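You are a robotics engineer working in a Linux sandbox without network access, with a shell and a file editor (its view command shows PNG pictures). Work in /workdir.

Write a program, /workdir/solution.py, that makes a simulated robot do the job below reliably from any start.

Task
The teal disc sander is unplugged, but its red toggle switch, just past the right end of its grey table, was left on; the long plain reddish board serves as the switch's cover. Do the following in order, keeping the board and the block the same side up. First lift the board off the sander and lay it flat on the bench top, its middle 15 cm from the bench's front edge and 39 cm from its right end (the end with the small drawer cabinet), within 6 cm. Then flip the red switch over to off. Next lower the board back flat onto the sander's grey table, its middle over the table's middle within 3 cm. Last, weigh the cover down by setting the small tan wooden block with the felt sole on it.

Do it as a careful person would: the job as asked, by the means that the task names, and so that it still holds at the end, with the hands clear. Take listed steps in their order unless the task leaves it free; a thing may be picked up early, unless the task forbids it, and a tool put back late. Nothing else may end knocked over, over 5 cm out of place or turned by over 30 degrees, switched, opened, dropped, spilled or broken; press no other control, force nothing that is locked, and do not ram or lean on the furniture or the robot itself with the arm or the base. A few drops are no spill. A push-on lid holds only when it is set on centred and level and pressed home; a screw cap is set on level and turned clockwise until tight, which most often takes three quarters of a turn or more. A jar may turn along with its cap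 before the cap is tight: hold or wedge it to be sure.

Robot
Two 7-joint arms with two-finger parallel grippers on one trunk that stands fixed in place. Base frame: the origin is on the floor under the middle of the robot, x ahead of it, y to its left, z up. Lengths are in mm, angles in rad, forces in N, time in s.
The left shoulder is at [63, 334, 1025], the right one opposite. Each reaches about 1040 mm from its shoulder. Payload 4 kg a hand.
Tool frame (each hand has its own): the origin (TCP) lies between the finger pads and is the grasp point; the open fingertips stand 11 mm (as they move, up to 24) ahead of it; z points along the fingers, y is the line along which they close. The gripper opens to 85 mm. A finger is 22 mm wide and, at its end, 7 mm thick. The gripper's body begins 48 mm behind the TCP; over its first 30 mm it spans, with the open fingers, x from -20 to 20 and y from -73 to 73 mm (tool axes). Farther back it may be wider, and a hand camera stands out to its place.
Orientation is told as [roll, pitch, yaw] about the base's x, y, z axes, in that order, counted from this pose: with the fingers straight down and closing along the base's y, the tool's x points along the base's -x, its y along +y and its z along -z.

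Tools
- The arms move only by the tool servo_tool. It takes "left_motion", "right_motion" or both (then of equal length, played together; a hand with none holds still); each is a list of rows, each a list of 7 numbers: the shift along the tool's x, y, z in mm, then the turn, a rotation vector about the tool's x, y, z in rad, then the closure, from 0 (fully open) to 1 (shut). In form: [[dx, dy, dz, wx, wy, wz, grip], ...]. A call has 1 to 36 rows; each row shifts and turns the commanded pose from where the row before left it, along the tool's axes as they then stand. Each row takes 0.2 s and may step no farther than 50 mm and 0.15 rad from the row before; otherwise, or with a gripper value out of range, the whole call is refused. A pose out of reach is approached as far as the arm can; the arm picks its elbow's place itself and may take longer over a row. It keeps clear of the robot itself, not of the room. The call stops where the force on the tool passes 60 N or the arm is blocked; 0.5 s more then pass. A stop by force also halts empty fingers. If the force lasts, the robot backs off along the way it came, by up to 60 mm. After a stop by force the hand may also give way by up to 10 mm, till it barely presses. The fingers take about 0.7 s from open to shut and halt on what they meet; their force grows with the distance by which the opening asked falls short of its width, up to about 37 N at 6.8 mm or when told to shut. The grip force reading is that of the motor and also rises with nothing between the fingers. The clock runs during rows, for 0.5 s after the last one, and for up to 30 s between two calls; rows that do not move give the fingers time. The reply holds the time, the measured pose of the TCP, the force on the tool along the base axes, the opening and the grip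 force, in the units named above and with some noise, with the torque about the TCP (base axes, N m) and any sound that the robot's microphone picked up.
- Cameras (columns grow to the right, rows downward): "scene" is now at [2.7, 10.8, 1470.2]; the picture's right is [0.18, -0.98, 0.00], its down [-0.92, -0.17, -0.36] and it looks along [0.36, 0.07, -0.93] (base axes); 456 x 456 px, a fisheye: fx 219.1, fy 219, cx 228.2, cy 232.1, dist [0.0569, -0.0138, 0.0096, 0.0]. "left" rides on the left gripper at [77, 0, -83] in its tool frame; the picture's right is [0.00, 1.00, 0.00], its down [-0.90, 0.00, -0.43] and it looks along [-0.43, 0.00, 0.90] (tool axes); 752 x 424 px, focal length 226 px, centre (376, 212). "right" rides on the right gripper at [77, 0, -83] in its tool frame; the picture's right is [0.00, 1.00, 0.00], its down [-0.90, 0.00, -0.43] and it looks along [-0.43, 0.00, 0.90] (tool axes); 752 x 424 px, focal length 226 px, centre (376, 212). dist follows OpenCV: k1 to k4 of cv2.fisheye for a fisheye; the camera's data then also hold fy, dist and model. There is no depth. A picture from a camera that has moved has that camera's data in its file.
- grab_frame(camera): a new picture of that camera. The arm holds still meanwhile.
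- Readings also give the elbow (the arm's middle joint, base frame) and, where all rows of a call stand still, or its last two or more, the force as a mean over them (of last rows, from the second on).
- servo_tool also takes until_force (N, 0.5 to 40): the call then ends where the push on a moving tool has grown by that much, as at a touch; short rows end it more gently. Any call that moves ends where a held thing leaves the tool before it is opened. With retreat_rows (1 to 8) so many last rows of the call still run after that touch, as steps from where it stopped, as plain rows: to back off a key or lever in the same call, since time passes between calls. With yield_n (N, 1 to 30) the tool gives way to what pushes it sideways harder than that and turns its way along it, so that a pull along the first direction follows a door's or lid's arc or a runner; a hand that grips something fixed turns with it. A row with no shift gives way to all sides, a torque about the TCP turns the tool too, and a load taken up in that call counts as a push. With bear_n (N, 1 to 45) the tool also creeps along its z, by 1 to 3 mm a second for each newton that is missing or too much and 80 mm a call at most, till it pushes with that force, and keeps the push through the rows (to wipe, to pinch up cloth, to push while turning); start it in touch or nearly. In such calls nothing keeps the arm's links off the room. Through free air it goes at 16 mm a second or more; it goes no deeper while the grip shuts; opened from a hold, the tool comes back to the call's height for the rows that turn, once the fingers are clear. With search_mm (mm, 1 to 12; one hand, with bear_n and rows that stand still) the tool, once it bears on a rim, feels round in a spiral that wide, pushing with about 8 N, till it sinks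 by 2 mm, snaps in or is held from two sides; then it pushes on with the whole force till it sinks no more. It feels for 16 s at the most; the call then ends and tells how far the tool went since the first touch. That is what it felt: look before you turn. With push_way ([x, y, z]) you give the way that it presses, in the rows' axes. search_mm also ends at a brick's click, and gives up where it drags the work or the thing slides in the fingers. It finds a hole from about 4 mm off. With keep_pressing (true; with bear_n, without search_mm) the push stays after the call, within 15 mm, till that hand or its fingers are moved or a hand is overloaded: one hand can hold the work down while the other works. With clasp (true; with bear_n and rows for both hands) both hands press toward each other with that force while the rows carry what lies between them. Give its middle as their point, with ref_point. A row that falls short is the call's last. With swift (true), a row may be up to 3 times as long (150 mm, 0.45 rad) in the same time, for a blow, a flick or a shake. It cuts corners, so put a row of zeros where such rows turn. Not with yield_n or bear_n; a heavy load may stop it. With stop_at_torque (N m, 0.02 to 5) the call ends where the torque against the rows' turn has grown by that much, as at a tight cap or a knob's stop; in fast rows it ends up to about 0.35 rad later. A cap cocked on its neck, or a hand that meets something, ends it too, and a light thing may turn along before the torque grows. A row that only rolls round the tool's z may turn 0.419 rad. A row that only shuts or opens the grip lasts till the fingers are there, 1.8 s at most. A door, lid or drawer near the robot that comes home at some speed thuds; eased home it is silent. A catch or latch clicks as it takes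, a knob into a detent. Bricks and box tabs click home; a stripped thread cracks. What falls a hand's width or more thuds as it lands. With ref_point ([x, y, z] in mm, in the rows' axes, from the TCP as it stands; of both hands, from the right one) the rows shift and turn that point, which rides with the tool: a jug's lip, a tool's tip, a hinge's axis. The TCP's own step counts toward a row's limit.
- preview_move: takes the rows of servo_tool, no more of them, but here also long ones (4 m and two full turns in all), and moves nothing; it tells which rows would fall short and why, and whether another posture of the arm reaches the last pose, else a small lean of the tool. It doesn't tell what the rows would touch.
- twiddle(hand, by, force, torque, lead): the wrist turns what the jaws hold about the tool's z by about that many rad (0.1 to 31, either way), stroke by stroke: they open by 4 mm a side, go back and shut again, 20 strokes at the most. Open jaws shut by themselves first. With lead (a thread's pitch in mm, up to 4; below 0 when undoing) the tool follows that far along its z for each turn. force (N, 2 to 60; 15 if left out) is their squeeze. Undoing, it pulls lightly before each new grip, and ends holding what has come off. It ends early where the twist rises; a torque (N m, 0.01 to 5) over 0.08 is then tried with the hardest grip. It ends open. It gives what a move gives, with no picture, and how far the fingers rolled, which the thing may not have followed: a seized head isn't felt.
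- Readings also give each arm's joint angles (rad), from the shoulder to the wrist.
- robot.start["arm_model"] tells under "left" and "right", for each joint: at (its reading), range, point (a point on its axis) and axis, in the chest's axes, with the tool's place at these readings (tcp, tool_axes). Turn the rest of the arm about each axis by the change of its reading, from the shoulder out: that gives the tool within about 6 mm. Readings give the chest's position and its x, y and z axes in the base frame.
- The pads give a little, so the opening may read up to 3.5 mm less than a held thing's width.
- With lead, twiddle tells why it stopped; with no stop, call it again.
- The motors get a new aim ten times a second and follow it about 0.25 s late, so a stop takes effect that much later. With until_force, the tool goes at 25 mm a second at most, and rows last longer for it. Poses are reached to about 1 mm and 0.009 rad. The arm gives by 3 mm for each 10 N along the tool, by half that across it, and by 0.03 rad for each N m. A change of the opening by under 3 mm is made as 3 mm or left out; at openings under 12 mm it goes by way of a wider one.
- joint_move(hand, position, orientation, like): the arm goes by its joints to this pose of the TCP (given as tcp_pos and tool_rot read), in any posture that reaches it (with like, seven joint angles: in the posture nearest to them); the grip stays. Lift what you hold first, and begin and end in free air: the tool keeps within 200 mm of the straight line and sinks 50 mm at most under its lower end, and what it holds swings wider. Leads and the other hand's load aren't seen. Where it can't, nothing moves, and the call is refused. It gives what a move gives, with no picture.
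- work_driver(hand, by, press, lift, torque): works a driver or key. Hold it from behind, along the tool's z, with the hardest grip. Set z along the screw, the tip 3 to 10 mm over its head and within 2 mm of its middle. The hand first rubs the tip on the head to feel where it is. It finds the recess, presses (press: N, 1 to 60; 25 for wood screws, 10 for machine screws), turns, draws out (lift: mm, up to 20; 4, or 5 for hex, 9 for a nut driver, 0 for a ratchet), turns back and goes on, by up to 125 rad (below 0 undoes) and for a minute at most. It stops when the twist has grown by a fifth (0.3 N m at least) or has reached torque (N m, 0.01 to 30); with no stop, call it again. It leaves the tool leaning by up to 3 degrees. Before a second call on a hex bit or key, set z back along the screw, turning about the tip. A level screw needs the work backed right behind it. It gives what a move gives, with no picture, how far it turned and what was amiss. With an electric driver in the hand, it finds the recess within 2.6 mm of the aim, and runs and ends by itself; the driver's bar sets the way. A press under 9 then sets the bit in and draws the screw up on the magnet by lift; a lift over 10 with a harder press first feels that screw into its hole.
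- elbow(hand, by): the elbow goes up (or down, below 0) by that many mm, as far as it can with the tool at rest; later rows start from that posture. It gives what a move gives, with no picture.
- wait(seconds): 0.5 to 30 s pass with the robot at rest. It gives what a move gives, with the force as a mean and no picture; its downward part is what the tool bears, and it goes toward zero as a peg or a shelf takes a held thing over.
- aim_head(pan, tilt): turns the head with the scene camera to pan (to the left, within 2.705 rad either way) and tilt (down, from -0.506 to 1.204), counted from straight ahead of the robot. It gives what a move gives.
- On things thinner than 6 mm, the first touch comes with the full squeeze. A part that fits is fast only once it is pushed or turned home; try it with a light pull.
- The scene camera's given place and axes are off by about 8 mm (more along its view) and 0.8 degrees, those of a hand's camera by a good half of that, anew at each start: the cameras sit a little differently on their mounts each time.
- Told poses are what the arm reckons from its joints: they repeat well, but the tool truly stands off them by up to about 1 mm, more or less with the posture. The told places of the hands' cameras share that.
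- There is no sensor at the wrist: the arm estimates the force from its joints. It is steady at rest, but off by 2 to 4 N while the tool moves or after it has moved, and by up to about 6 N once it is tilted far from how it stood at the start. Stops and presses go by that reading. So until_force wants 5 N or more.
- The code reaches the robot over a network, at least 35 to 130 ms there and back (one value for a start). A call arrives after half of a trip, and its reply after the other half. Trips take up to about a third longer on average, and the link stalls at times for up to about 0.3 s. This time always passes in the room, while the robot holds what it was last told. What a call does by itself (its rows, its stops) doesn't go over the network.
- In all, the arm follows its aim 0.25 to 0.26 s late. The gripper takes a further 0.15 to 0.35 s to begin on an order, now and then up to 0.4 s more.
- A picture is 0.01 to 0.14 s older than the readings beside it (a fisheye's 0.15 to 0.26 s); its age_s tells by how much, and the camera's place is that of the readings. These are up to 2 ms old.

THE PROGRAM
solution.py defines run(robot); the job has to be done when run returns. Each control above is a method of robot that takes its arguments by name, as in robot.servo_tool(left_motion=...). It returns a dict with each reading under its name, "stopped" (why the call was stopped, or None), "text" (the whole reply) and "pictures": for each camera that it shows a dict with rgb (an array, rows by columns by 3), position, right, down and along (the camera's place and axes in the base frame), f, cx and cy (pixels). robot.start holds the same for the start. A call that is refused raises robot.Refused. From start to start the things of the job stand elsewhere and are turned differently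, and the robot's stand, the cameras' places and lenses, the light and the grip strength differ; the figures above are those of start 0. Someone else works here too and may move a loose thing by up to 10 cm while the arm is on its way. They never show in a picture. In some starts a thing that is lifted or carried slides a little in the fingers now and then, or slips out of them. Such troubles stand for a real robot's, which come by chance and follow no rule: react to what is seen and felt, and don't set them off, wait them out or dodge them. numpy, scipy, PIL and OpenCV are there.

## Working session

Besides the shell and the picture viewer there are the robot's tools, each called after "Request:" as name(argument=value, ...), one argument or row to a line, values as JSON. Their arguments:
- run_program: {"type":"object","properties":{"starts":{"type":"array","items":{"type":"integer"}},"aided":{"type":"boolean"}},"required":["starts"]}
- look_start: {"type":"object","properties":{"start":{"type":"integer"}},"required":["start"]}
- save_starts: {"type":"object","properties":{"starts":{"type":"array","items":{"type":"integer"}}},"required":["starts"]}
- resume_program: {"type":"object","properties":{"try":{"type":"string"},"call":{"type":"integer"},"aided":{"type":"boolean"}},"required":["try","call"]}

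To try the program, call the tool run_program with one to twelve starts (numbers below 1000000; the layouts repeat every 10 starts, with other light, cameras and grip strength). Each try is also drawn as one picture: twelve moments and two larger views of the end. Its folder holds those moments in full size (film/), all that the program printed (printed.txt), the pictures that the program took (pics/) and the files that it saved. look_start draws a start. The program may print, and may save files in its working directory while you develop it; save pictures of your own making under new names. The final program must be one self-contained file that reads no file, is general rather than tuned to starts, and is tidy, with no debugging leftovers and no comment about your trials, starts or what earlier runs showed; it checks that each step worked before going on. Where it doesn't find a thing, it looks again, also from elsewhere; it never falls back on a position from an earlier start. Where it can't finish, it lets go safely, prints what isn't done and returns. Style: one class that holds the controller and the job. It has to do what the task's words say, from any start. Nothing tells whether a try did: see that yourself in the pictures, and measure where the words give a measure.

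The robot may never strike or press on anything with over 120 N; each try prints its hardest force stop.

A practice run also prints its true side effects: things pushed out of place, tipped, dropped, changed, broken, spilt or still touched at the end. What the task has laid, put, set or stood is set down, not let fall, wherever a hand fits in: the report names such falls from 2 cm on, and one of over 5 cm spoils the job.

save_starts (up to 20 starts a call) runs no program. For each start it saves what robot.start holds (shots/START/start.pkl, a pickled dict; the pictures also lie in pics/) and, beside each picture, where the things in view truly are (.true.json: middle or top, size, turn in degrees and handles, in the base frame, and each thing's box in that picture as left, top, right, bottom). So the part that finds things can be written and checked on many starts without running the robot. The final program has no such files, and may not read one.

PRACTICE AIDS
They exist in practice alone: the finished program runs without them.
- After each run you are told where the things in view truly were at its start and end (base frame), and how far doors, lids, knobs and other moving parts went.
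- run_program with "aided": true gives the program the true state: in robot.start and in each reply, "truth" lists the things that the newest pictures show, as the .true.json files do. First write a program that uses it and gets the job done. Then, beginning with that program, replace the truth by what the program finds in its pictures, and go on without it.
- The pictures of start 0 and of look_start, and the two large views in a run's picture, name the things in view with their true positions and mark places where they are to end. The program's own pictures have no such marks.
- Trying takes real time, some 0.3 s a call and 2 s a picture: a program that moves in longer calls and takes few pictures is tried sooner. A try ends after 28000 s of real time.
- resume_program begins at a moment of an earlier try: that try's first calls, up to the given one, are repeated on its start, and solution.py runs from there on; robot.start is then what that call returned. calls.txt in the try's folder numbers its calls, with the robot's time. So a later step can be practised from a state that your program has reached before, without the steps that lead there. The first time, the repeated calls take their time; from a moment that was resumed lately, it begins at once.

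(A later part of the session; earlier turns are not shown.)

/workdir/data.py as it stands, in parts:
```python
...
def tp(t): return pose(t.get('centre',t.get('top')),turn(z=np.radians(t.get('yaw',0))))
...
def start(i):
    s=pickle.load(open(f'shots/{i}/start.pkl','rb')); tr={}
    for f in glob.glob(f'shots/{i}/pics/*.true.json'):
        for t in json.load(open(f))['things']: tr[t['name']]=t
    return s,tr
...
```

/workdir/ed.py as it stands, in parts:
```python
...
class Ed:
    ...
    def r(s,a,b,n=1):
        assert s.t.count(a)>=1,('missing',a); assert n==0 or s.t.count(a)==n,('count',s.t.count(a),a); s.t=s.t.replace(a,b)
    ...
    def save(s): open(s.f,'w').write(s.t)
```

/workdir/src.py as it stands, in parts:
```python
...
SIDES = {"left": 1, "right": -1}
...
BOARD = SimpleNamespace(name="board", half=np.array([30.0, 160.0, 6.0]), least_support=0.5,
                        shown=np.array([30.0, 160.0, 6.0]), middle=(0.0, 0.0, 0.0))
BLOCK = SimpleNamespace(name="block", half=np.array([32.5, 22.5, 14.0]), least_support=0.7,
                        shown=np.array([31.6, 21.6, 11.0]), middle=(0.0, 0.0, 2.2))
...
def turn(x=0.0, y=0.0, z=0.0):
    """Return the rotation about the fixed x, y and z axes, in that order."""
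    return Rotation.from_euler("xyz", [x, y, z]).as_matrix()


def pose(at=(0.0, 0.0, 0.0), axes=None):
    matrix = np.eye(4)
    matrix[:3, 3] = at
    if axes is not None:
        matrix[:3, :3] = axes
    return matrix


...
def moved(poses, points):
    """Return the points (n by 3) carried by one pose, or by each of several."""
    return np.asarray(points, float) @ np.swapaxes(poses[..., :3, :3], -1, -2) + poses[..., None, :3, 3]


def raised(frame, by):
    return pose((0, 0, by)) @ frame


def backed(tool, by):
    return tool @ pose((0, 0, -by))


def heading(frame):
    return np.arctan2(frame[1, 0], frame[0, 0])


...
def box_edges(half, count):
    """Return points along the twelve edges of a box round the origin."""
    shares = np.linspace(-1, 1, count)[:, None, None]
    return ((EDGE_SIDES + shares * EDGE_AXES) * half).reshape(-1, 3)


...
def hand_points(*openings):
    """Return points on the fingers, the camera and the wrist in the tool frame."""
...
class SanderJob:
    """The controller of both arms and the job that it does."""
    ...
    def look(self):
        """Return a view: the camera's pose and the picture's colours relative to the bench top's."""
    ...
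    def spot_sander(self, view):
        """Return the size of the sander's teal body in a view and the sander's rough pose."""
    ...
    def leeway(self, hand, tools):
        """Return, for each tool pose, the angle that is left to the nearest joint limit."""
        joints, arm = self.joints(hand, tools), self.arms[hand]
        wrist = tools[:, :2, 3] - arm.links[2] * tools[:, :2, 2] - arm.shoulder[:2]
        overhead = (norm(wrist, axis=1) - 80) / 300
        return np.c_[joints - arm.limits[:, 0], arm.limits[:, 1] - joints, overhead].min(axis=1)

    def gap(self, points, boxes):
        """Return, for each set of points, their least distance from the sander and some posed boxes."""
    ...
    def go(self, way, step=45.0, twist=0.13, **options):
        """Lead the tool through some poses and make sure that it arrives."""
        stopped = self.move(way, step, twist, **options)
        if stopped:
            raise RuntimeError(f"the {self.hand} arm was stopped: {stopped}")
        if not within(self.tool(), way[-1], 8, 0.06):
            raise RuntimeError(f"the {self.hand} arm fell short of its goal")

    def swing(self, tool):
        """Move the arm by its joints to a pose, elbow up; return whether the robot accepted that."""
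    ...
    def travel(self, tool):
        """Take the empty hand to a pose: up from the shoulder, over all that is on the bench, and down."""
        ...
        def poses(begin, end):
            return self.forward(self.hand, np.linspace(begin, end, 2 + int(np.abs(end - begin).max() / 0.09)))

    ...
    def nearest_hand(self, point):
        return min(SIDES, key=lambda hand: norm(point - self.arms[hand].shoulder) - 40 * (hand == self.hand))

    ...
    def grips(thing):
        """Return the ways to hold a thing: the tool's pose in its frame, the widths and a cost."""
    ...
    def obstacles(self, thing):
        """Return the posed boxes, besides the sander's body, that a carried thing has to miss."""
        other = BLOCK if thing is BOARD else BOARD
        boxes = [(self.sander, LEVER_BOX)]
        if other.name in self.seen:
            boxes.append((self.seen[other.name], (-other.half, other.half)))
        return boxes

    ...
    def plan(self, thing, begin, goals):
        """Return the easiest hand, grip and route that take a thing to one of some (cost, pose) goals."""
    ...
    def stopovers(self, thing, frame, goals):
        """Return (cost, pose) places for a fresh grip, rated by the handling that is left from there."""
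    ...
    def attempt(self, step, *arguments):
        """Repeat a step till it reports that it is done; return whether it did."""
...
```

```bash
cd /workdir && sed -n 800,1162p src.py
```

```text
    # ------------------------------------------------------- planning a transfer

    @staticmethod
    def grips(thing):
        """Return the ways to hold a thing: the tool's pose in its frame, the widths and a cost."""
        ways = []
        if thing is BOARD:
            for yaw, spot, lean in itertools.product((np.pi / 2, -np.pi / 2), (0, 55, -55, 108, -108, 118, -118),
                                                     (0, 0.15, -0.15, 0.3, -0.3, 0.5, -0.5)):
                tip = (0, spot, 1.5 + 11 * abs(np.sin(lean)) - thing.half[2])
                ways.append((pose(tip, turn(0, lean, yaw) @ DOWN), 0, 2.5 * abs(lean) + (spot / 130) ** 4))
        else:
            across = [(turn(), 1, 0.0), (turn(z=np.pi / 2), 0, 0.5), (turn(x=np.pi / 2), 2, 0.8)]
            for (axes, axis, cost), lean, roll in itertools.product(across, np.arange(24) * np.pi / 12, (0, np.pi)):
                ways.append((backed(pose(axes=axes @ turn(0, lean, roll) @ DOWN), -6), axis, cost))
        return [SimpleNamespace(pose=backed(tip, tip_ahead(2 * thing.half[axis])), cost=cost,
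                                width=2 * thing.half[axis], opening=min(OPEN, 2 * thing.half[axis] + 26))
                for tip, axis, cost in ways]

    def obstacles(self, thing):
        """Return the posed boxes, besides the sander's body, that a carried thing has to miss."""
        other = BLOCK if thing is BOARD else BOARD
        boxes = [(self.sander, LEVER_BOX)]
        if other.name in self.seen:
            boxes.append((self.seen[other.name], (-other.half, other.half)))
        return boxes

    def routes(self, thing, begin, end):
        """Return the ways that a thing might be carried, as lists of its poses up to above the end."""
        clear = raised(begin, 10)
        if turned_over(begin, end):
            return [[clear, raised(begin, CARRY_HEIGHT), raised(end, CARRY_HEIGHT)]]
        sides = moved(inv(self.sander), [begin[:3, 3], end[:3, 3]])[:, 1]
        if abs(sides[0]) < 200:
            clear[:3, 3] -= 6 * self.sander[:3, 0]
        level = clear if tipped(begin) else pose(clear[:3, 3], turn(z=heading(begin)))
        corner = moved(self.sander, [(-50, 190 * np.sign(sides.sum()), 0)])[0]
        half_turned = Rotation.from_matrix([level[:3, :3], end[:3, :3]]).mean().as_matrix()
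        detours = [[], [pose(end[:3, 3], level[:3, :3])], [pose(level[:3, 3], end[:3, :3])]]
        detours += [[pose(corner, axes)] for axes in (level[:3, :3], half_turned, end[:3, :3])]
        low = max(begin[2, 3], end[2, 3]) + CARRY_HEIGHT
        high = self.rests(thing)[-1] + CARRY_HEIGHT
        return [[clear, *(raised(stop, height - stop[2, 3]) for stop in (level, *detour, end)),
                 raised(end, CARRY_HEIGHT)] for height in sorted({low, max(low, high)}) for detour in detours]

    def holding_costs(self, thing, hand, grip, frames):
        """Return the cost of taking a thing, or letting it go, with a hand and a grip at some poses."""
        points, tools = hand_points(grip.width, grip.opening), frames @ grip.pose
        costs = np.where((tools[:, 2, 2] < -0.4) & (self.leeway(hand, tools) > 0), grip.cost / 2, np.inf)
        usable = np.isfinite(costs)
        if usable.any():
            tools = tools[usable]
            strains = [self.strain(hand, backed(tools, by), points, self.obstacles(thing)) for by in (0, HOVER)]
            costs[usable] += np.maximum(*strains) + self.clutter(moved(tools, points)) + 2 * (1 + tools[:, 2, 2])
        return costs

    def resting_costs(self, thing, frames):
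        """Return the cost of setting a thing down at some poses, which grows near other things."""
        body = moved(raised(frames, 2), box_edges(thing.half, 17))
        gaps = self.gap(body, self.obstacles(thing))
        return np.where(gaps > 5, np.clip(20 - gaps, 0, None) / 15 + 0.3 * self.clutter(body), np.inf)

    def plan(self, thing, begin, goals):
        """Return the easiest hand, grip and route that take a thing to one of some (cost, pose) goals."""
        ends = np.array([end for _, end in goals])
        end_costs = self.resting_costs(thing, ends) + [cost + 0.2 * apart(begin, end)[1] for cost, end in goals]
        options = []
        for hand, grip in itertools.product(SIDES, self.grips(thing)):
            first = self.holding_costs(thing, hand, grip, begin[None])[0] + 0.5 * (hand != self.hand)
            first += sum(hand == other and within(begin @ grip.pose, tool, 15, 0.2)
                         for other, tool in self.failed_grips)
            if np.isfinite(first):
                costs = first + self.holding_costs(thing, hand, grip, ends) + end_costs
                options += [(cost, hand, grip, end) for cost, end in zip(costs, ends) if np.isfinite(cost)]

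        best = SimpleNamespace(cost=np.inf)
        body = box_edges(thing.half, 17 if thing is BOARD else 3)
        for cost, hand, grip, end in sorted(options, key=lambda option: option[0])[:150]:
            if cost >= best.cost:
                break
            points = np.concatenate([hand_points(grip.width), moved(inv(grip.pose), body)])
            for route in self.routes(thing, begin, end):
                tools = np.array(route) @ grip.pose
                if not turned_over(begin, end):
                    tools = along(tools, 20, 0.1)
                total = cost + self.strain(hand, tools[2:], points, self.obstacles(thing)).max() + 0.004 * len(tools)
                if total < best.cost:
                    total += 0.3 * self.clutter(moved(tools[::2], points)).max()
                if total < best.cost:
                    best = SimpleNamespace(cost=total, hand=hand, grip=grip, route=route, end=end)
        return best if np.isfinite(best.cost) else None

    def free_places(self, thing, frame):
        """Return poses near a thing in which it might be set down for a while."""
        stances = [np.eye(3), *TIPPED_STANCES] if tipped(frame) else [np.eye(3)]
        side = np.sign(moved(inv(self.sander), [frame[:3, 3]])[0, 1])
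        places = [pose((x, side * y, np.abs(stance[2] @ thing.half) - TABLE_HEIGHT), turn(z=yaw) @ stance)
                  for x, y in itertools.product((-60, 30, 120), (210, 320))
                  for yaw in np.arange(12) * np.pi / 6 for stance in stances]
        if thing is BOARD:
            places += [pose((-20, 0, thing.half[2]), turn(z=yaw)) for yaw in (0, np.pi)]
        return [place for place in self.sander @ np.array(places) if not within(place, frame, 20, 0.4)]

    def stopovers(self, thing, frame, goals):
        """Return (cost, pose) places for a fresh grip, rated by the handling that is left from there."""
        places = self.free_places(thing, frame)
        frames = np.array(places + [end for _, end in goals])
        resting = self.resting_costs(thing, frames)
        holding = np.array([self.holding_costs(thing, hand, grip, frames)
                            for hand, grip in itertools.product(SIDES, self.grips(thing))])
        left = np.array([np.inf] * len(places) + [cost for cost, _ in goals])
        for _ in range(2):
            onward = (holding + resting + left).min(axis=1, keepdims=True)
            left = np.minimum(left, 2 + (holding + onward).min(axis=0))
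        return list(zip(left, places))

    # --------------------------------------------------------- handling a thing

    def locate(self, thing):
        """Return a thing's pose, looking first where it was last seen, then along the bench."""
        spots = [(0, 0), (0, -300), (0, 300)] if thing is BOARD else [(0, 320), (0, 0), (0, -350), (100, 550)]
        spots = list(moved(self.sander, [(x, y, -TABLE_HEIGHT) for x, y in spots]))
        if thing.name in self.seen:
            spots.insert(0, self.seen[thing.name][:3, 3])
        for spot in spots:
            self.engage(self.nearest_hand(spot))
            frame = self.find([self.look_at(spot, side) for side in (0.7, -0.7)], thing, spot, 400)
            if frame is not None and norm(frame[:2, 3] - spot[:2]) > 120:
                spot = frame[:3, 3]
                frame = self.find([self.look_at(spot, side) for side in (-0.7, 0.7)], thing, spot, 300)
            if frame is not None:
                self.seen[thing.name] = frame
                return frame
        raise RuntimeError(f"the {thing.name} is not in sight")

    def look_again(self, thing, frame):
        """Return a thing's pose as seen from close by; raise if it is no longer about there."""
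        support, frame = self.best_fit([self.look()], TIPPED_BLOCK if tipped(frame) else thing, [frame], 10)
        if support < 0.45:
            raise RuntimeError(f"the {thing.name} is not where it was")
        return frame

    def take(self, thing, frame, grip):
        """Close the fingers on a thing."""
        self.travel(backed(frame @ grip.pose, HOVER))
        self.set_opening(grip.opening)
        frame = self.look_again(thing, frame)
        tool = frame @ grip.pose
        self.go([backed(tool, HOVER - 5)], 15)
        self.move([tool], 5, until_force=8)
        if not within(self.tool(), tool, 2 + thing.half[2] / 3, 0.05):
            raise RuntimeError(f"the fingers met something on their way to the {thing.name}")
        if not within(self.look_again(thing, frame), frame, 7, 0.12):
            raise RuntimeError(f"the {thing.name} has moved")
        self.set_down_gently.discard(thing.name)
        self.set_opening(0.0)
        if not self.holds(grip):
            raise RuntimeError(f"the fingers did not close squarely on the {thing.name}")

    def holds(self, grip):
        return self.opening[self.hand] == 0 and abs(self.grip_width() - grip.width) < 4

    def hold_as_seen(self, held):
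        """Return the tool's pose in the frame of the held board, which may have slid or sagged."""
        expected, corners = self.tool() @ inv(held), box_edges(BOARD.half, 2)
        support, frame = self.best_fit([self.look()], BOARD, [expected], 10, (15, 15, 8, 0.15, 0, 0))
        slide = norm(moved(frame, corners) - moved(expected, corners), axis=1).max()
        return inv(frame) @ self.tool() if support > BOARD.least_support and slide > 10 else held

    def lead(self, tool):
        """Take what the hand holds to a pose; if it has to be turned over, do that high above the bench."""
        if turned_over(self.tool(), tool):
            self.travel(tool)
        elif not within(self.tool(), tool, 2, 0.02):
            self.go([tool], 25, 0.08)

    def lower(self, height):
        """Lower what the hand holds till it rests, with the tool near a height; return whether it does."""
        goal = raised(self.tool(), height - 30 - self.tool()[2, 3])
        for _ in range(3):
            before = self.tool()[2, 3]
            stopped = self.move([goal], 3, until_force=7) or ""
            after = self.tool()[2, 3]
            if "force" not in stopped or after < height + 3 or before - after < 2:
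                break
        return "force" in stopped

    def carry(self, thing, plan, trail):
        """Take a held thing along a route, noting the tool's trail, and lower it till it rests."""
        held = plan.grip.pose
        self.go([plan.route[0] @ held], 6)
        for stop in plan.route[1:]:
            trail.append(self.tool())
            self.seen[thing.name] = stop
            self.lead(stop @ held)
            if not self.holds(plan.grip):
                raise RuntimeError(f"the {thing.name} has slipped")
            if thing is BOARD and not within(self.tool(), trail[-1], 2, 0.02):
                held = self.hold_as_seen(held)
        if thing is BLOCK and plan.end[2, 3] > self.sander[2, 3]:
            self.look_again(BOARD, self.seen[BOARD.name])
        tool = plan.end @ held
        self.go([raised(tool, 15)], 8, 0.05)
        if not self.lower(tool[2, 3]):
            raise RuntimeError(f"nothing took the {thing.name}'s weight over")

    def transfer(self, thing, frame, plan):
        """Pick a thing up, carry it along a route and set it down; on trouble, put it back."""
        self.engage(plan.hand)
        trail = []
        try:
            self.take(thing, frame, plan.grip)
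            trail.append(self.tool())
            self.carry(thing, plan, trail)
            self.seen[thing.name] = plan.end
            self.set_down_gently.add(thing.name)
        except RuntimeError:
            self.failed_grips.append((self.hand, frame @ plan.grip.pose))
            if trail and self.holds(plan.grip):
                self.seen[thing.name] = frame
                with contextlib.suppress(RuntimeError):
                    for tool in [*trail[:0:-1], raised(trail[0], 10)]:
                        self.lead(tool)
                self.lower(trail[0][2, 3])
            raise
        finally:
            self.set_opening(plan.grip.opening)
            self.move([backed(self.tool(), HOVER)], 20)

    def attempt(self, step, *arguments):
        """Repeat a step till it reports that it is done; return whether it did."""
        for _ in range(TRIES):
            try:
                if step(*arguments):
                    return True
            except RuntimeError as trouble:
                print(f"Trying again: {trouble}")
        return False

    def bring(self, thing, goals, arrived):
        """Return whether a thing has been set down where it belongs; if not, take it there."""
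        frame = self.locate(thing)
        if thing.name in self.set_down_gently and arrived(frame):
            return True
        if thing is BOARD and BLOCK.name in self.seen and self.locate(BLOCK)[2, 3] > frame[2, 3]:
            thing, frame = BLOCK, self.seen[BLOCK.name]
            goals = [(0.0, place) for place in self.free_places(thing, frame)]
        plan = self.plan(thing, frame, goals) or self.plan(thing, frame, self.stopovers(thing, frame, goals))
        if plan is None:
            raise RuntimeError(f"there is no way to move the {thing.name}")
        self.transfer(thing, frame, plan)
        return False

    # ------------------------------------------------------------------ the job

    def find_sander(self):
        """Park both arms and find roughly where the sander stands."""
        for yaw in (0.0, -0.8, 0.8):
            sightings = []
            for self.hand in SIDES:
                if self.swing(self.parking(yaw)):
                    sightings.append(self.spot_sander(self.look()))
            self.sander = max(sightings, key=lambda sighting: sighting[0], default=(0, None))[1]
            if self.sander is not None:
                return True
        return False

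    def survey(self):
        """Measure the bench's corner and the sander's table."""
        self.engage(self.nearest_hand(moved(self.sander, [(0, -120, 0)])[0]))
        corner = table = None
        for x, y in ((60, -120), (60, -280), (0, 0), (120, -420), (120, 60)):
            spot = moved(self.sander, [(x, y, -TABLE_HEIGHT)])[0]
            view = self.look_at(spot, slant=AIM_BELOW, height=450, yaw=heading(self.sander))
            if corner is None:
                self.corner = corner = self.find_corner(view)
            if corner is not None:
                table = self.find_table(view)
            if table is not None:
                self.sander = table
                return True
        return False

    def lay_board_aside(self):
        place = self.corner @ pose((*ASIDE, BOARD.half[2]))
        goals = [(norm(shift) / 60, place @ pose(shift, turn(z=yaw)))
                 for shift in ((0, 0, 0), (-22, -10, 0)) for yaw in np.arange(24) * np.pi / 12]
        return self.bring(BOARD, goals, lambda board: tilt(board) < 0.05 and within(board, place, 45, np.inf))

    def switch_off(self):
        """Return whether the switch shows off; if not, push its knob toward the front with shut fingers."""
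        spot = moved(self.sander, [SWITCH_PIVOT])[0]
        self.engage(self.nearest_hand(spot))
        for side in (0.0, 0.8, -0.8):
            view = self.look_at(spot, side, slant=0.15, yaw=heading(self.sander))
            table = self.find_table(view)
            if table is not None:
                self.sander = table
            knob = self.find_knob(view)
            if knob is not None:
                break
        else:
            raise RuntimeError("the switch is not in sight")
        if knob[0] < SWITCH_PIVOT[0] - 5:
            return True

        tips = [knob + offset for offset in ((27, 0, 50), (27, 0, -8), (-8, 0, -8))]
        turns = itertools.product((0, 0.15, -0.15), (0, 0.2, -0.2, 0.4, -0.4),
                                  np.add.outer((np.pi / 2, -np.pi / 2), (0, 0.3, -0.3)).ravel())
        strokes = [np.array([backed(self.sander @ pose(tip, turn(*angles) @ DOWN), tip_ahead(0)) for tip in tips])
                   for angles in turns]
        costs = [self.strain(self.hand, stroke, hand_points(0), []).max() + 1 + stroke[0, 2, 2]
                 + 1 - abs(stroke[0, :3, 1] @ self.sander[:3, 0]) for stroke in strokes]
        if not np.isfinite(min(costs)):
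            raise RuntimeError("the switch is out of reach")
        above, beside, over = strokes[np.argmin(costs)]
        self.set_opening(0.0)
        self.travel(above)
        try:
            self.go([beside], 5, until_force=8)
            self.move([over], 3, until_force=35)
            self.move([raised(along([over, beside], 7, 1)[1], 4)], 5)
        finally:
            self.move([raised(self.tool(), 55)], 15)
        return False

    def covers(self, board):
        offset = moved(inv(self.sander), [board[:3, 3]])[0] - (0, 0, BOARD.half[2])
        return tilt(board) < 0.05 and norm(offset) < 18 and abs(board[:3, 1] @ self.sander[:3, 1]) > 0.98

    def cover_switch(self):
        goals = [(0.0, self.sander @ pose((-2, 0, BOARD.half[2]), turn(z=yaw))) for yaw in (0, np.pi)]
        return self.bring(BOARD, goals, self.covers)

    def weighs_down(self, block):
        offset = moved(inv(self.seen[BOARD.name]), [block[:3, 3]])[0] - (0, 0, BOARD.half[2] + BLOCK.half[2])
        return tilt(block) < 0.1 and np.all(np.abs(offset) < (15, 70, 6))

    def weigh_down(self):
        if not self.cover_switch():
            return False
        board = self.seen[BOARD.name]
        goals = [(abs(y) / 80, board @ pose((0, y, BOARD.half[2] + BLOCK.half[2]), turn(z=yaw)))
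                 for y in (0, 40, -40) for yaw in np.arange(16) * np.pi / 8]
        return self.bring(BLOCK, goals, self.weighs_down)

    def run(self):
        steps = [("finding the sander", self.find_sander),
                 ("measuring the bench and the sander's table", self.survey),
                 ("laying the board on the bench", self.lay_board_aside),
                 ("flipping the switch to off", self.switch_off),
                 ("laying the board back on the sander's table", self.cover_switch),
                 ("setting the block on the board", self.weigh_down)]
        while steps and self.attempt(steps[0][1]):
            steps.pop(0)
        if self.sander is not None:
            self.attempt(lambda: self.travel(self.parking()) or True)
        print("Not done: " + "; ".join(name for name, _ in steps) if steps else "The job is done.")


def run(robot):
    SanderJob(robot).run()
```

```bash
cd /workdir && cat dev.py mk.sh ed.py data.py ov.py t14.py t2.py; ls
```

```text
# ---- development wrapper
import pickle as _pk, time as _time, sys as _sys
np.set_printoptions(precision=1, suppress=True, linewidth=200)
class Dev(SanderJob):
    n = 0
    def log(s, *a): print(f"{s.state['clock']:5.0f}", *a)
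    def loc(s, T):
        if T is None: return 'None'
        D = inv(s.sander) @ T
        return f"({D[0,3]:.1f},{D[1,3]:.1f},{D[2,3]:.1f} y{np.degrees(heading(D)):.1f} t{np.degrees(tilt(D)):.1f})"
    def look(s):
        r = s.robot.grab_frame(camera=s.hand); real = s.robot
        s.robot = SimpleNamespace(grab_frame=lambda camera: r)
        try: v = SanderJob.look(s)
        finally: s.robot = real
        f = _sys._getframe(1); tag = f.f_code.co_name + '-' + f.f_back.f_code.co_name.strip('<>')
        if f.f_back.f_code.co_name[0] == '<': tag += '-' + f.f_back.f_back.f_code.co_name
        _pk.dump(dict(pic=r['pictures'][s.hand], cam=s.hand, tag=tag, truth={t['name']: t for t in r.get('truth') or []}, state={k: x for k, x in s.state.items() if k not in ('pictures', 'arm_model')},
                      mem={k: getattr(s, k) for k in ('bench_tint', 'mount_error', 'bench_height', 'corner', 'sander', 'seen', 'opening')}), open(f'shot_{s.n:03d}_{tag}.pkl', 'wb'))
        s.n += 1
        return v
    def servo(s, steps, **k):
        r = SanderJob.servo(s, steps, **k)
        snd = [l for l in s.state['text'].split('\n') if 'heard' in l]
        if r and 'as much as' not in r or snd or r and _sys._getframe(2).f_code.co_name != 'lower': s.log('  servo', (r or '')[:80], snd, 'F', s.state[s.hand + '_wrist_force'], 'w', s.grip_width(), s.loc(s.tool())[:22])
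        return r
    def go(s, way, *a, **k):
        try: SanderJob.go(s, way, *a, **k)
        finally:
            d, t = apart(s.tool(), way[-1]); q = np.array(s.state[s.hand + '_joint angles'])
            if d > 3 or t > .025 or abs(q[2]) > 1.0: s.log(f'  go err {d:.1f} {t:.3f}', q.round(2).tolist(), s.joints(s.hand, way[-1][None])[0].round(2).tolist())
    def swing(s, tool):
        r = SanderJob.swing(s, tool)
        if not r: s.log('  swing refused')
        return r
    def calibrate(s, views):
        r = SanderJob.calibrate(s, views); E = s.mount_error.get(s.hand, np.eye(4))
        s.log('calib', s.hand, r, E[:3, 3], np.degrees(Rotation.from_matrix(E[:3, :3]).as_rotvec()).round(2).tolist(), round(s.bench_height, 1)); return r
    def survey(s):
        r = SanderJob.survey(s); s.log('survey', r, s.sander[:3, 3], round(np.degrees(heading(s.sander)), 2), 'corner', s.loc(s.corner)); return r
    def find(s, views, thing, near, radius):
        t = _time.process_time(); r = SanderJob.find(s, views, thing, near, radius)
        s.log(f'#{s.n-1} find', thing.name, s.loc(r), '' if r is None else f'{s.support(views, thing, r):.2f}', f'{_time.process_time()-t:.1f}s'); return r
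    def best_fit(s, views, thing, guesses, slack, freedom=None):
        r = SanderJob.best_fit(s, views, thing, guesses, slack, freedom); who = _sys._getframe(1).f_code.co_name
        if who in ('find', 'find_tipped_block'):
            if r[1] is not None and (freedom is None and (r[0] < .85 or thing is TIPPED_BLOCK) or freedom is FREE and slack < 20): s.log('   fit', 'tipped' if thing is TIPPED_BLOCK else 'flat' if freedom is None else 'free', f'{r[0]:.2f}', s.loc(r[1]))
        elif r[1] is not None and (r[0] < .7 or not within(guesses[0], r[1], 4, .04)) and who != 'find_table':
            D = inv(guesses[0]) @ r[1]; s.log(f' #{s.n-1}', who, thing.name, f'{r[0]:.2f}', D[:3, 3], np.degrees(Rotation.from_matrix(D[:3, :3]).as_rotvec()))
        return r
    def find_knob(s, view):
        r = SanderJob.find_knob(s, view); s.log(f'#{s.n-1} knob', r); return r
    def plan(s, thing, begin, goals):
        t = _time.process_time(); r = SanderJob.plan(s, thing, begin, goals)
        if r is None: s.log('plan None')
        else:
            G = r.grip.pose; s.log('plan', r.hand, f'c{r.cost:.2f} grip', G[:3, 3], 'cam', G[:3, 0].round(2).tolist(), 'stops', len(r.route), s.loc(r.end), f'{_time.process_time()-t:.1f}s')
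        return r
def run(robot):
    import builtins, io, contextlib
    buf = io.StringIO()
    try:
        with contextlib.redirect_stdout(buf): Dev(robot).run()
    finally:
        open('log.txt', 'w').write(buf.getvalue())
        L = buf.getvalue().split('\n')
        print('\n'.join(l[:110] for l in L if l[:3] in ('Try', 'Not', 'The')))
cat src.py dev.py > solution.py
import sys
class Ed:
    def __init__(s,f='src.py'): s.f=f; s.t=open(f).read()
    def r(s,a,b,n=1):
        assert s.t.count(a)>=1,('missing',a); assert n==0 or s.t.count(a)==n,('count',s.t.count(a),a); s.t=s.t.replace(a,b)
    def between(s,a,b,new):
        i=s.t.index(a); j=s.t.index(b,i+1); s.t=s.t[:i]+new+s.t[j:]
    def save(s): open(s.f,'w').write(s.t)
import pickle,glob,json,numpy as np,cv2
from scipy.spatial.transform import Rotation as Rot
def pose(p=(0,0,0),R=np.eye(3)):
    T=np.eye(4);T[:3,:3]=R;T[:3,3]=p;return T
def turn(x=0.,y=0.,z=0.): return Rot.from_euler('xyz',[x,y,z]).as_matrix()
def tp(t): return pose(t.get('centre',t.get('top')),turn(z=np.radians(t.get('yaw',0))))
def proj(p,P):
    P=np.asarray(P,float)-p['position']; z=P@p['along']
    return np.stack([p['cx']+p['f']*(P@p['right'])/z,p['cy']+p['f']*(P@p['down'])/z],-1)
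def ap(T,P): return np.asarray(P,float)@T[:3,:3].T+T[:3,3]
def start(i):
    s=pickle.load(open(f'shots/{i}/start.pkl','rb')); tr={}
    for f in glob.glob(f'shots/{i}/pics/*.true.json'):
        for t in json.load(open(f))['things']: tr[t['name']]=t
    return s,tr
def shots(pat,tag='*'):
    for f in sorted(glob.glob(f'runs/{pat}/shot_[0-9][0-9]_{tag}.pkl')+glob.glob(f'runs/{pat}/shot_[0-9][0-9][0-9]_{tag}.pkl')):
        d=pickle.load(open(f,'rb')); d['file']=f; yield d
def replay(d,J):
    from types import SimpleNamespace as NS
    import copy, src
    J.hand=d['cam']; J.state=d['state']
    for k,v in d['mem'].items(): setattr(J,k,copy.deepcopy(v))
    J.robot=NS(grab_frame=lambda camera:dict(pictures={camera:d['pic']}))
    v=src.SanderJob.look(J); v.d=d; return v
def job(i=0):
    from types import SimpleNamespace as NS
    import src
    return src.SanderJob(NS(start=start(i)[0]))
def shot(run,n): 
    f=glob.glob(f'runs/{run}*/shot_{n:03d}_*.pkl')[0]; d=pickle.load(open(f,'rb')); d['file']=f; return d
from data import *
import src as S, sys
from PIL import Image
from mont import mont
inv=np.linalg.inv
NAME={'board':'plain mahogany board','block':'felt polishing block'}
def draw(im,v,thing,T,col):
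    m,sp,_=S.SanderJob.silhouette(v,thing,T)
    for a,b in zip(m,sp):
        q=S.pixels(v,np.array([a-b,a+b])); cv2.line(im,tuple((q[0]*16).astype(int)),tuple((q[1]*16).astype(int)),col,1,cv2.LINE_AA,4)
def truth(d,thing):
    t=d['truth'].get(NAME[thing.name]); return tp(t) if t else None
def crop(im,v,p,r=110,z=2):
    c=S.pixels(v,S.moved(inv(v.eye),[p]))[0].astype(int); im=np.pad(im,((r,r),(r,r),(0,0))); c=np.clip(c,0,[751,423])
    return cv2.resize(im[c[1]:c[1]+2*r,c[0]:c[0]+2*r],None,fx=z,fy=z,interpolation=cv2.INTER_NEAREST)
def panel(J,v,thing,T=None):
    im=v.rgb.copy(); im[v.blind]//=2
    if T is not None: draw(im,v,thing,T,(0,255,0))
    s=J.rim(v,thing).spots.astype(int); im[s[:,1],s[:,0]]=(0,80,255); return im
from data import *
import src as S, time, sys
from types import SimpleNamespace as NS
from multiprocessing import Pool
import os
def case(k):
    rng=np.random.default_rng(k); i=k%10
    s,tr=start(i); J=S.SanderJob(NS(start=s))
    if 'sander table' not in tr: tr=start(i+10)[1]
    J.sander=tp(tr['sander table']); J.corner=J.sander@pose((-160,-650,-130))
    J.seen['board']=b=J.sander@pose((-2,0,6)); kind=(k//10)%3
    st=[turn(x=np.pi/2),turn(y=np.pi/2),turn(x=np.pi)][kind]
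    F=J.sander@pose((rng.uniform(-110,200),rng.uniform(200,450),abs(st[2]@S.BLOCK.half)-130),turn(z=rng.uniform(0,6.28))@st)
    J.hand=J.nearest_hand(F[:3,3]); L=lambda T:(np.linalg.inv(J.sander)@T)[:2,3].round().astype(int).tolist()
    goals=[(abs(y)/80,b@pose((0,y,20),turn(z=yaw))) for y in (0,40,-40) for yaw in np.arange(16)*np.pi/8]
    out=f'{i} {"ABU"[kind]} {L(F)}:'; t=time.process_time()
    for n in range(6):
        p=J.plan(S.BLOCK,F,goals)
        if p: out+=f' {p.hand[0]}DONE c{p.cost:.1f}'; break
        p=J.plan(S.BLOCK,F,J.stopovers(S.BLOCK,F,goals))
        if not p: out+=' STUCK'; break
        F=p.end; J.hand=p.hand; out+=f' {p.hand[0]}{np.degrees(S.tilt(F)):.0f}{L(F)}c{p.cost:.1f}'
    return out+f' {time.process_time()-t:.0f}s'
if __name__=='__main__':
    with Pool(os.cpu_count()) as P: print('\n'.join(P.map(case,range(int(sys.argv[1]),int(sys.argv[2])),1)))
from data import *
import solution as S, time, sys
from types import SimpleNamespace as NS
for i in range(10):
    s,tr=start(i); J=S.Dev(NS(start=s))
    import glob,json
    if 'sander table' not in tr or 'plain mahogany board' not in tr: print(i,'missing',list(tr)); continue
    J.sander=tp(tr['sander table']); J.corner=J.sander@pose((-160,-650,-130)); J.hand=J.nearest_hand(J.sander@[0,-120,0,1]@np.eye(4)[:,:3])
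    B=tp(tr['plain mahogany board']); print(i,J.hand,round(np.degrees(S.heading(J.sander))),J.loc(B))
    T=np.array([S.aimed(B[:3,3],1300,S.heading(J.sander),.4)]); assert np.abs(J.forward(J.hand,J.joints(J.hand,T))-T).max()<1e-6
    place=J.corner@pose((*S.ASIDE,6)); p=J.plan(S.BOARD,B,[(np.linalg.norm(d)/60,place@pose(d,R=turn(z=y))) for d in ((0,0,0),(-22,-10,0)) for y in np.arange(24)*np.pi/12])
    if p: q=J.plan(S.BOARD,p.end,[(0.,J.sander@pose((-2,0,6),turn(z=y))) for y in (0,np.pi)])
    if 'felt polishing block' in tr:
        J.seen['board']=b=J.sander@pose((-2,0,6)); L=tp(tr['felt polishing block']); J.hand=J.nearest_hand(L[:3,3]); print('   block',J.loc(L))
        J.plan(S.BLOCK,L,[(abs(y)/80,b@pose((0,y,20),turn(z=yaw))) for y in (0,40,-40) for yaw in np.arange(16)*np.pi/8])
E0.pkl
aided1.py
body.py
cal.pkl
cal.py
cal2.py
calset.py
cm.py
col.py
data.py
dev.py
e1.py
e2.py
e3.py
e4.py
e5.py
e6.py
e7.py
e8.py
ed.py
exp_tip.py
fin.py
fin2.py
geo.py
lg.sh
lib0.py
m.py
m_h1.png
m_scene.png
mk.sh
mont.py
ov.py
pics
runs
sh.py
shots
solution.py
src.py
src_old.py
src_v1.py
start0
t1.py
t10.py
t11.py
t12.py
t13.py
t14.py
t15.py
t2.py
t3.py
t4.py
t5.py
t6.py
t7.py
t8.py
t9.py
tab.py
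v.png
```

```bash
cd /workdir && cp src.py src_v2.py && cat > e9.py <<'EOF'
from ed import Ed
e=Ed()
e.r("""            limits[[3, 5], 0] = 0.2
""","""            limits[[3, 5], 0] = LEAST_BEND
            limits[0, 1] = FARTHEST_INWARD
""")
e.r("""TRIES = 12
""","""TRIES = 12

# The arms: how far elbow and wrist stay bent, and how far the shoulder turns in, and out to park.
LEAST_BEND = 0.2
FARTHEST_INWARD = 1.2
PARKED_OUTWARD = 0.6
""")
e.r('''        """Take the empty hand to a pose: up from the shoulder, over all that is on the bench, and down."""
''','''        """Take the hand to a pose: up from the shoulder, over all that is on the bench, and down."""
        step = 40 if self.opening[self.hand] else 20
''')
e.r("""            self.go(poses(ends[0], tops[0])[1:])
        if not self.swing(across[-1]):
            self.go(across[1:])
        if lifts[1]:
            self.go(poses(tops[1], ends[1])[1:], 35)

    def parking(self, yaw=0.0):
""","""            self.go(poses(ends[0], tops[0])[1:], step)
        if not self.swing(across[-1]):
            self.go(across[1:], step)
        if lifts[1]:
            self.go(poses(tops[1], ends[1])[1:], step)

    def lookout(self, yaw):
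""")
e.r("""    def look_at(self, point""",'''    def park(self):
        """Take the hand up and out to its side, away from the work and from the other arm."""
        self.travel(self.lookout(PARKED_OUTWARD * SIDES[self.hand]))
        return True

    def look_at(self, point''')
e.r("""            self.travel(self.parking())
            self.hand = hand""","""            self.park()
            self.hand = hand""")
e.r("""                if self.swing(self.parking(yaw)):
                    sightings.append(self.spot_sander(self.look()))
""","""                if self.swing(self.lookout(yaw)):
                    sightings.append(self.spot_sander(self.look()))
                    self.park()
""")
e.r("self.attempt(lambda: self.travel(self.parking()) or True)","self.attempt(self.park)")
e.r("def go(self, way, step=45.0, twist","def go(self, way, step, twist")
e.save()
EOF
python3 e9.py && sh mk.sh && python3 t2.py; grep -n "self.go(" src.py
```

```text
0 right 0 (-32.0,-3.0,6.0 y0.0 t0.0)
    0 plan right c0.31 grip [ 0.   0.  14.7] cam [-0.0, -1.0, 0.0] stops 4 (-10.0,-260.0,-124.0 y45.0 t0.0) 1.3s
    0 plan right c0.95 grip [   0.  -118.    14.7] cam [-0.0, -1.0, 0.0] stops 4 (-2.0,0.0,6.0 y0.0 t0.0) 0.4s
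   block (154.0,350.0,-116.0 y-60.0 t0.0)
    0 plan left c0.78 grip [-7.9  0.  13.7] cam [0.87, -0.0, 0.5] stops 5 (-2.0,0.0,26.0 y-45.0 t0.0) 0.7s
1 right -45 (25.5,-4.2,6.0 y0.0 t0.0)
    0 plan right c1.15 grip [   0.  -118.    14.7] cam [-0.0, -1.0, 0.0] stops 5 (-10.0,-260.0,-124.0 y45.0 t0.0) 1.0s
    0 plan right c0.92 grip [   0.  -118.    14.7] cam [-0.0, -1.0, 0.0] stops 4 (-2.0,0.0,6.0 y0.0 t0.0) 0.3s
   block (71.4,416.5,-116.0 y179.0 t0.0)
    0 plan right c0.27 grip [ 4.1  0.  15.3] cam [-0.97, 0.0, 0.26] stops 5 (-2.0,0.0,26.0 y180.0 t0.0) 0.7s
2 right -45 (13.4,3.5,6.0 y0.0 t0.0)
    0 plan right c1.00 grip [   0.  -118.    14.7] cam [-0.0, -1.0, 0.0] stops 5 (-10.0,-260.0,-124.0 y45.0 t0.0) 0.7s
    0 plan right c0.92 grip [   0.  -118.    14.7] cam [-0.0, -1.0, 0.0] stops 4 (-2.0,-0.0,6.0 y0.0 t0.0) 0.4s
   block (-133.6,296.3,-116.0 y-133.0 t0.0)
    0 plan right c0.27 grip [ 0.   0.  15.9] cam [-1.0, 0.0, 0.0] stops 4 (-2.0,-0.0,26.0 y180.0 t0.0) 0.6s
3 left 45 (-22.6,1.4,6.0 y-0.0 t0.0)
    0 plan left c0.80 grip [  0.  108.   14.7] cam [-0.0, -1.0, 0.0] stops 4 (-10.0,-260.0,-124.0 y60.0 t0.0) 1.1s
    0 plan left c1.06 grip [  0.  118.   14.7] cam [-0.0, -1.0, 0.0] stops 5 (-2.0,0.0,6.0 y-0.0 t0.0) 0.4s
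   block (-25.5,391.7,-116.0 y-81.0 t0.0)
    0 plan left c0.40 grip [ 0.   0.  15.9] cam [1.0, -0.0, 0.0] stops 4 (-2.0,0.0,26.0 y-0.0 t0.0) 0.6s
4 right 0 (20.0,1.0,6.0 y0.0 t0.0)
    0 plan right c1.86 grip [   0.  -118.    14.7] cam [-0.0, -1.0, 0.0] stops 5 (-32.0,-270.0,-124.0 y30.0 t0.0) 1.8s
    0 plan right c1.10 grip [   0.  -118.    14.7] cam [-0.0, -1.0, 0.0] stops 4 (-2.0,0.0,6.0 y0.0 t0.0) 0.5s
   block (38.0,418.0,-116.0 y-175.0 t0.0)
    0 plan left c0.36 grip [ 4.1  0.  15.3] cam [-0.97, 0.0, 0.26] stops 5 (-2.0,0.0,26.0 y157.5 t0.0) 0.4s
5 right 0 (6.0,-4.0,6.0 y0.0 t0.0)
    0 plan right c0.87 grip [   0.  -108.    14.7] cam [-0.0, -1.0, 0.0] stops 4 (-10.0,-260.0,-124.0 y45.0 t0.0) 0.7s
    0 plan right c0.92 grip [   0.  -118.    14.7] cam [-0.0, -1.0, 0.0] stops 4 (-2.0,0.0,6.0 y0.0 t0.0) 0.5s
   block (115.0,306.0,-116.0 y34.0 t0.0)
    0 plan left c0.30 grip [-4.1  0.  15.3] cam [0.97, -0.0, 0.26] stops 5 (-2.0,0.0,26.0 y22.5 t0.0) 0.5s
6 left 45 (7.8,-3.5,6.0 y-0.0 t0.0)
    0 plan left c1.33 grip [  0.  118.   14.7] cam [-0.0, -1.0, 0.0] stops 5 (-10.0,-260.0,-124.0 y60.0 t0.0) 1.7s
    0 plan left c1.06 grip [  0.  118.   14.7] cam [-0.0, -1.0, 0.0] stops 5 (-2.0,0.0,6.0 y-0.0 t0.0) 0.5s
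   block (159.1,306.2,-116.0 y-148.0 t0.0)
    0 plan left c0.24 grip [ 0.   0.  15.9] cam [1.0, -0.0, 0.0] stops 5 (-2.0,0.0,26.0 y180.0 t0.0) 0.6s
7 right 0 (28.0,0.0,6.0 y0.0 t0.0)
    0 plan right c2.57 grip [   0.  -118.    14.7] cam [-0.0, -1.0, 0.0] stops 5 (-32.0,-270.0,-124.0 y30.0 t0.0) 3.7s
    0 plan right c1.10 grip [   0.  -118.    14.7] cam [-0.0, 1.0, 0.0] stops 4 (-2.0,0.0,6.0 y0.0 t0.0) 0.4s
   block (-122.0,436.0,-116.0 y-58.0 t0.0)
    0 plan left c0.39 grip [-4.1  0.  15.3] cam [0.97, -0.0, 0.26] stops 4 (-2.0,0.0,26.0 y-22.5 t0.0) 0.4s
8 right -45 (27.6,2.1,6.0 y0.0 t0.0)
    0 plan right c1.47 grip [   0.  -118.    14.7] cam [-0.0, -1.0, 0.0] stops 5 (-10.0,-260.0,-124.0 y45.0 t0.0) 1.9s
    0 plan right c0.92 grip [   0.  -118.    14.7] cam [-0.0, -1.0, 0.0] stops 4 (-2.0,0.0,6.0 y0.0 t0.0) 0.3s
   block (200.8,374.8,-116.0 y-78.0 t0.0)
    0 plan right c0.90 grip [-0.  -3.  11.3] cam [-0.0, -0.97, -0.26] stops 5 (-2.0,0.0,26.0 y-112.5 t0.0) 0.4s
9 right 0 (28.0,-2.0,6.0 y0.0 t0.0)
    0 plan right c2.12 grip [   0.  -108.    14.7] cam [-0.0, -1.0, 0.0] stops 5 (-32.0,-270.0,-124.0 y30.0 t0.0) 3.1s
    0 plan right c1.18 grip [   0.  -118.    14.7] cam [-0.0, -1.0, 0.0] stops 4 (-2.0,0.0,6.0 y0.0 t0.0) 0.5s
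   block (85.0,281.0,-116.0 y58.0 t0.0)
    0 plan left c1.22 grip [ 0.   5.9 10.2] cam [-0.0, -0.87, 0.5] stops 5 (-2.0,0.0,26.0 y67.5 t0.0) 0.5s
758:            self.go(poses(ends[0], tops[0])[1:], step)
760:            self.go(across[1:], step)
762:            self.go(poses(tops[1], ends[1])[1:], step)
961:        self.go([backed(tool, HOVER - 5)], 15)
987:            self.go([tool], 25, 0.08)
1003:        self.go([plan.route[0] @ held], 6)
1015:        self.go([raised(tool, 15)], 8, 0.05)
1133:            self.go([beside], 5, until_force=8)
```

```bash
cd /workdir && cat > t16.py <<'EOF'
from data import *
import src as S, time, sys
from types import SimpleNamespace as NS
from multiprocessing import Pool
import os
ST={i:start(i) for i in range(10)}
def setup(i):
    s,tr=ST[i]; J=S.SanderJob(NS(start=s))
    J.sander=tp(tr['sander table']); J.corner=J.sander@pose((-160,-650,-130)); return J,tr
def solve(J,thing,F,goals):
    L=lambda T:(np.linalg.inv(J.sander)@T)[:2,3].round().astype(int).tolist()
    out=f'{L(F)} y{np.degrees(S.heading(np.linalg.inv(J.sander)@F)):.0f}:'; J.hand=J.nearest_hand(F[:3,3])
    for n in range(4):
        p=J.plan(thing,F,goals)
        if p: return n,p.cost,out+f' {p.hand[0]}DONE c{p.cost:.1f}'
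        p=J.plan(thing,F,J.stopovers(thing,F,goals))
        if not p: return -1,0,out+' STUCK'
        F=p.end; J.hand=p.hand; out+=f' {p.hand[0]}{L(F)}c{p.cost:.1f}'
    return -1,0,out+' LOOP'
def block(k):
    rng=np.random.default_rng(k); i=k%10; J,tr=setup(i)
    J.seen['board']=b=J.sander@pose((-2,0,6))
    while True:
        F=J.sander@pose((rng.uniform(-135,240),rng.uniform(150,540),-116),turn(z=rng.uniform(0,6.28)))
        if J.gap(S.moved(S.raised(F,3)[None],S.box_edges(S.BLOCK.half,5)),[])[0]>8: break
    goals=[(abs(y)/80,b@pose((0,y,20),turn(z=yaw))) for y in (0,40,-40) for yaw in np.arange(16)*np.pi/8]
    return (i,)+solve(J,S.BLOCK,F,goals)
def board(k):
    rng=np.random.default_rng(k); i=k%10; J,tr=setup(i)
    while True:
        F=J.sander@pose((rng.uniform(-130,100),rng.uniform(-370,-170),-124),turn(z=rng.uniform(0,3.14)))
        if J.gap(S.moved(S.raised(F,3)[None],S.box_edges(S.BOARD.half,17)),J.obstacles(S.BOARD))[0]>3: break
    return (i,)+solve(J,S.BOARD,F,[(0.,J.sander@pose((-2,0,6),turn(z=y))) for y in (0,np.pi)])
def first(k):
    rng=np.random.default_rng(k); i=k%10; J,tr=setup(i)
    while True:
        F=J.sander@pose((rng.uniform(-50,28),rng.uniform(-95,95),6),turn(z=rng.uniform(-.3,.3)*(k%3==0)))
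        if J.gap(S.moved(S.raised(F,3)[None],S.box_edges(S.BOARD.half,17)),J.obstacles(S.BOARD))[0]>-.5: break
    place=J.corner@pose((*S.ASIDE,6))
    return (i,)+solve(J,S.BOARD,F,[(np.linalg.norm(d)/60,place@pose(d,R=turn(z=y))) for d in ((0,0,0),(-22,-10,0)) for y in np.arange(24)*np.pi/12])
if __name__=='__main__':
    t=time.time()
    with Pool(os.cpu_count()) as P: R=P.map(globals()[sys.argv[1]],range(int(sys.argv[2]),int(sys.argv[3])),1)
    for r in R:
        if r[1] or r[2]>4: print(r[0],r[3])
    print(len(R),'stuck',sum(r[1]<0 for r in R),'regrip',sum(r[1]>0 for r in R),f'{time.time()-t:.0f}s')
EOF
export OMP_NUM_THREADS=1 OPENBLAS_NUM_THREADS=1; python3 t16.py block 0 300
```

```text
1 [223, 449] y45: rDONE c4.1
0 [-13, 161] y20: STUCK
3 [-16, 167] y-134: STUCK
0 [35, 180] y110: STUCK
6 [-83, 152] y35: lDONE c4.2
8 [-34, 165] y-66: STUCK
9 [48, 205] y166: lDONE c4.9
0 [64, 182] y-4: l[120, 320]c3.4 lDONE c0.3
5 [52, 177] y24: l[120, 320]c4.8 lDONE c0.8
7 [44, 183] y75: l[30, 320]c3.5 lDONE c0.5
3 [-9, 196] y27: l[30, 320]c4.4 lDONE c0.2
5 [-17, 185] y-69: l[-60, 320]c5.9 lDONE c0.4
4 [231, 239] y166: l[120, 320]c6.1 lDONE c0.7
0 [239, 434] y-83: STUCK
4 [101, 157] y-143: STUCK
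300 stuck 6 regrip 6 110s
```

```bash
cd /workdir && cat > t17.py <<'EOF'
from t16 import *
for i,u,v,y in [(0,239,434,-83),(0,35,180,110),(8,-34,165,-66),(4,101,157,-143),(1,223,449,45)]:
    J,tr=setup(i); J.seen['board']=J.sander@pose((-2,0,6)); F=J.sander@pose((u,v,-116),turn(z=np.radians(y)))
    print(i,u,v,y,'world',F[:3,3].round())
    for hand in S.SIDES:
        out=[]
        for g in J.grips(S.BLOCK):
            T=F@g.pose
            if T[2,2]>-0.4: continue
            TT=np.array([T,S.backed(T,35)]); lw=J.leeway(hand,TT).min(); gp=J.gap(S.moved(TT,S.hand_points(g.width,g.opening)),J.obstacles(S.BLOCK)).min()
            if gp>0: out.append(f'{g.width:.0f}/{np.degrees(np.arccos(-T[2,2])):.0f}:lw{lw:.2f},g{gp:.0f}')
        print('  ',hand,' '.join(out))
for i in range(10): print(i,setup(i)[0].sander[:3,3])
EOF
python3 t17.py
```

```text
0 239 434 -83 world [829. 384. 894.]
   left 65/45:lw-0.08,g24 65/60:lw0.02,g26 65/45:lw-0.08,g17 65/30:lw0.01,g24 65/15:lw-0.03,g24
   right 65/45:lw-0.20,g24 65/60:lw-0.20,g26 65/45:lw-0.20,g17 65/30:lw-0.20,g24 65/15:lw-0.20,g24
0 35 180 110 world [625. 130. 894.]
   left 65/30:lw-0.20,g6 65/15:lw0.28,g3
   right 65/30:lw-0.22,g6 65/15:lw-0.20,g3
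8 -34 165 -66 world [ 404. -382.  894.]
   left 45/45:lw0.34,g3 45/60:lw0.41,g4 45/45:lw0.34,g3 45/30:lw0.25,g3
   right 45/45:lw0.43,g3 45/60:lw0.33,g4 45/45:lw0.61,g3 45/30:lw0.65,g3
4 101 157 -143 world [741. 107. 894.]
   left 45/0:lw-0.20,g8 45/15:lw-0.20,g8
   right 45/0:lw-0.20,g8 45/15:lw-0.20,g8
1 223 449 45 world [ 786. -363.  894.]
   left 45/30:lw-0.20,g7 45/45:lw-0.20,g21 45/60:lw-0.20,g23 45/45:lw-0.20,g21 45/30:lw-0.20,g15 45/15:lw-0.20,g5 65/30:lw-0.20,g5 65/45:lw-0.20,g17 65/60:lw-0.20,g18 65/45:lw-0.20,g17 65/30:lw-0.20,g10 65/15:lw-0.20,g1
   right 45/30:lw0.34,g7 45/45:lw-0.15,g21 45/60:lw-0.02,g23 45/45:lw-0.15,g21 45/30:lw0.01,g15 45/15:lw-0.03,g5 65/30:lw-0.20,g5 65/45:lw-0.20,g17 65/60:lw-0.20,g18 65/45:lw-0.20,g17 65/30:lw-0.20,g10 65/15:lw-0.20,g1
0 [ 590.  -50. 1010.]
1 [ 311. -523. 1010.]
2 [ 347. -488. 1010.]
3 [ 488.  346. 1010.]
4 [ 640.  -50. 1010.]
5 [ 590.    0. 1010.]
6 [ 488.  346. 1010.]
7 [ 640.  -50. 1010.]
8 [ 311. -523. 1010.]
9 [ 640. -100. 1010.]
```

```bash
cd /workdir && export OMP_NUM_THREADS=1 OPENBLAS_NUM_THREADS=1; python3 t16.py board 0 150; python3 t16.py first 0 150
```

```text
5 [55, -208] y93: rDONE c4.5
9 [70, -313] y109: r[30, -320]c2.7 rDONE c3.3
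4 [61, -298] y126: r[30, -320]c2.8 rDONE c3.3
6 [55, -333] y125: r[-60, -320]c5.5 r[-60, -320]c3.3 lDONE c2.0
7 [64, -338] y100: r[30, -320]c2.8 rDONE c3.4
6 [-17, -323] y12: lDONE c4.2
7 [41, -219] y84: rDONE c4.3
4 [76, -266] y122: r[30, -320]c2.8 rDONE c3.3
9 [82, -356] y166: r[-60, -320]c2.9 rDONE c1.0
3 [-57, -361] y113: r[-60, -320]c3.7 r[-60, -320]c3.3 lDONE c2.0
4 [73, -325] y132: r[30, -320]c2.8 rDONE c3.3
6 [12, -335] y111: r[-60, -320]c4.2 r[-60, -320]c3.3 lDONE c2.0
1 [-65, -191] y72: rDONE c4.1
4 [39, -287] y116: rDONE c4.5
7 [71, -338] y109: r[30, -320]c2.8 rDONE c3.3
9 [79, -299] y165: r[30, -320]c3.0 rDONE c3.3
3 [94, -268] y65: l[30, -320]c3.1 lDONE c1.1
4 [93, -269] y98: r[30, -320]c2.8 rDONE c3.4
5 [97, -325] y33: rDONE c4.7
7 [67, -315] y77: r[30, -320]c2.8 rDONE c3.4
0 [24, -246] y127: rDONE c4.3
4 [52, -358] y54: r[30, -320]c2.8 rDONE c3.5
7 [98, -214] y114: r[30, -320]c3.5 rDONE c3.3
150 stuck 0 regrip 16 91s
9 [25, 44] y0: lDONE c4.6
150 stuck 0 regrip 0 144s
```

```bash
cd /workdir && sh mk.sh && python3 -c "import solution" && cat lg.sh; ls runs
```

```text
sed -e "s/('sander swit[^)]*)//; s/plan \[[^]]*\]//; s/'plain mahog', //; s/'felt polish', //; s/, None//g; s/\.0\b//g; s/  */ /g" $1/printed.txt | cut -c1-190
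002_start1
003_start4
004_start7
005_start0
005_start1
005_start17
005_start3
006_start0
006_start3
007_start1
007_start3
007_start7
008_start20
008_start22
008_start24
008_start25
008_start26
008_start28
008_start29
008_start37
009_start0
009_start1
009_start2
009_start3
009_start4
009_start5
010_start30
010_start31
010_start32
010_start33
010_start34
010_start35
010_start36
010_start38
010_start39
010_start41
010_start43
010_start47
011_start0
011_start1
011_start2
011_start3
011_start4
011_start5
011_start6
011_start9
```

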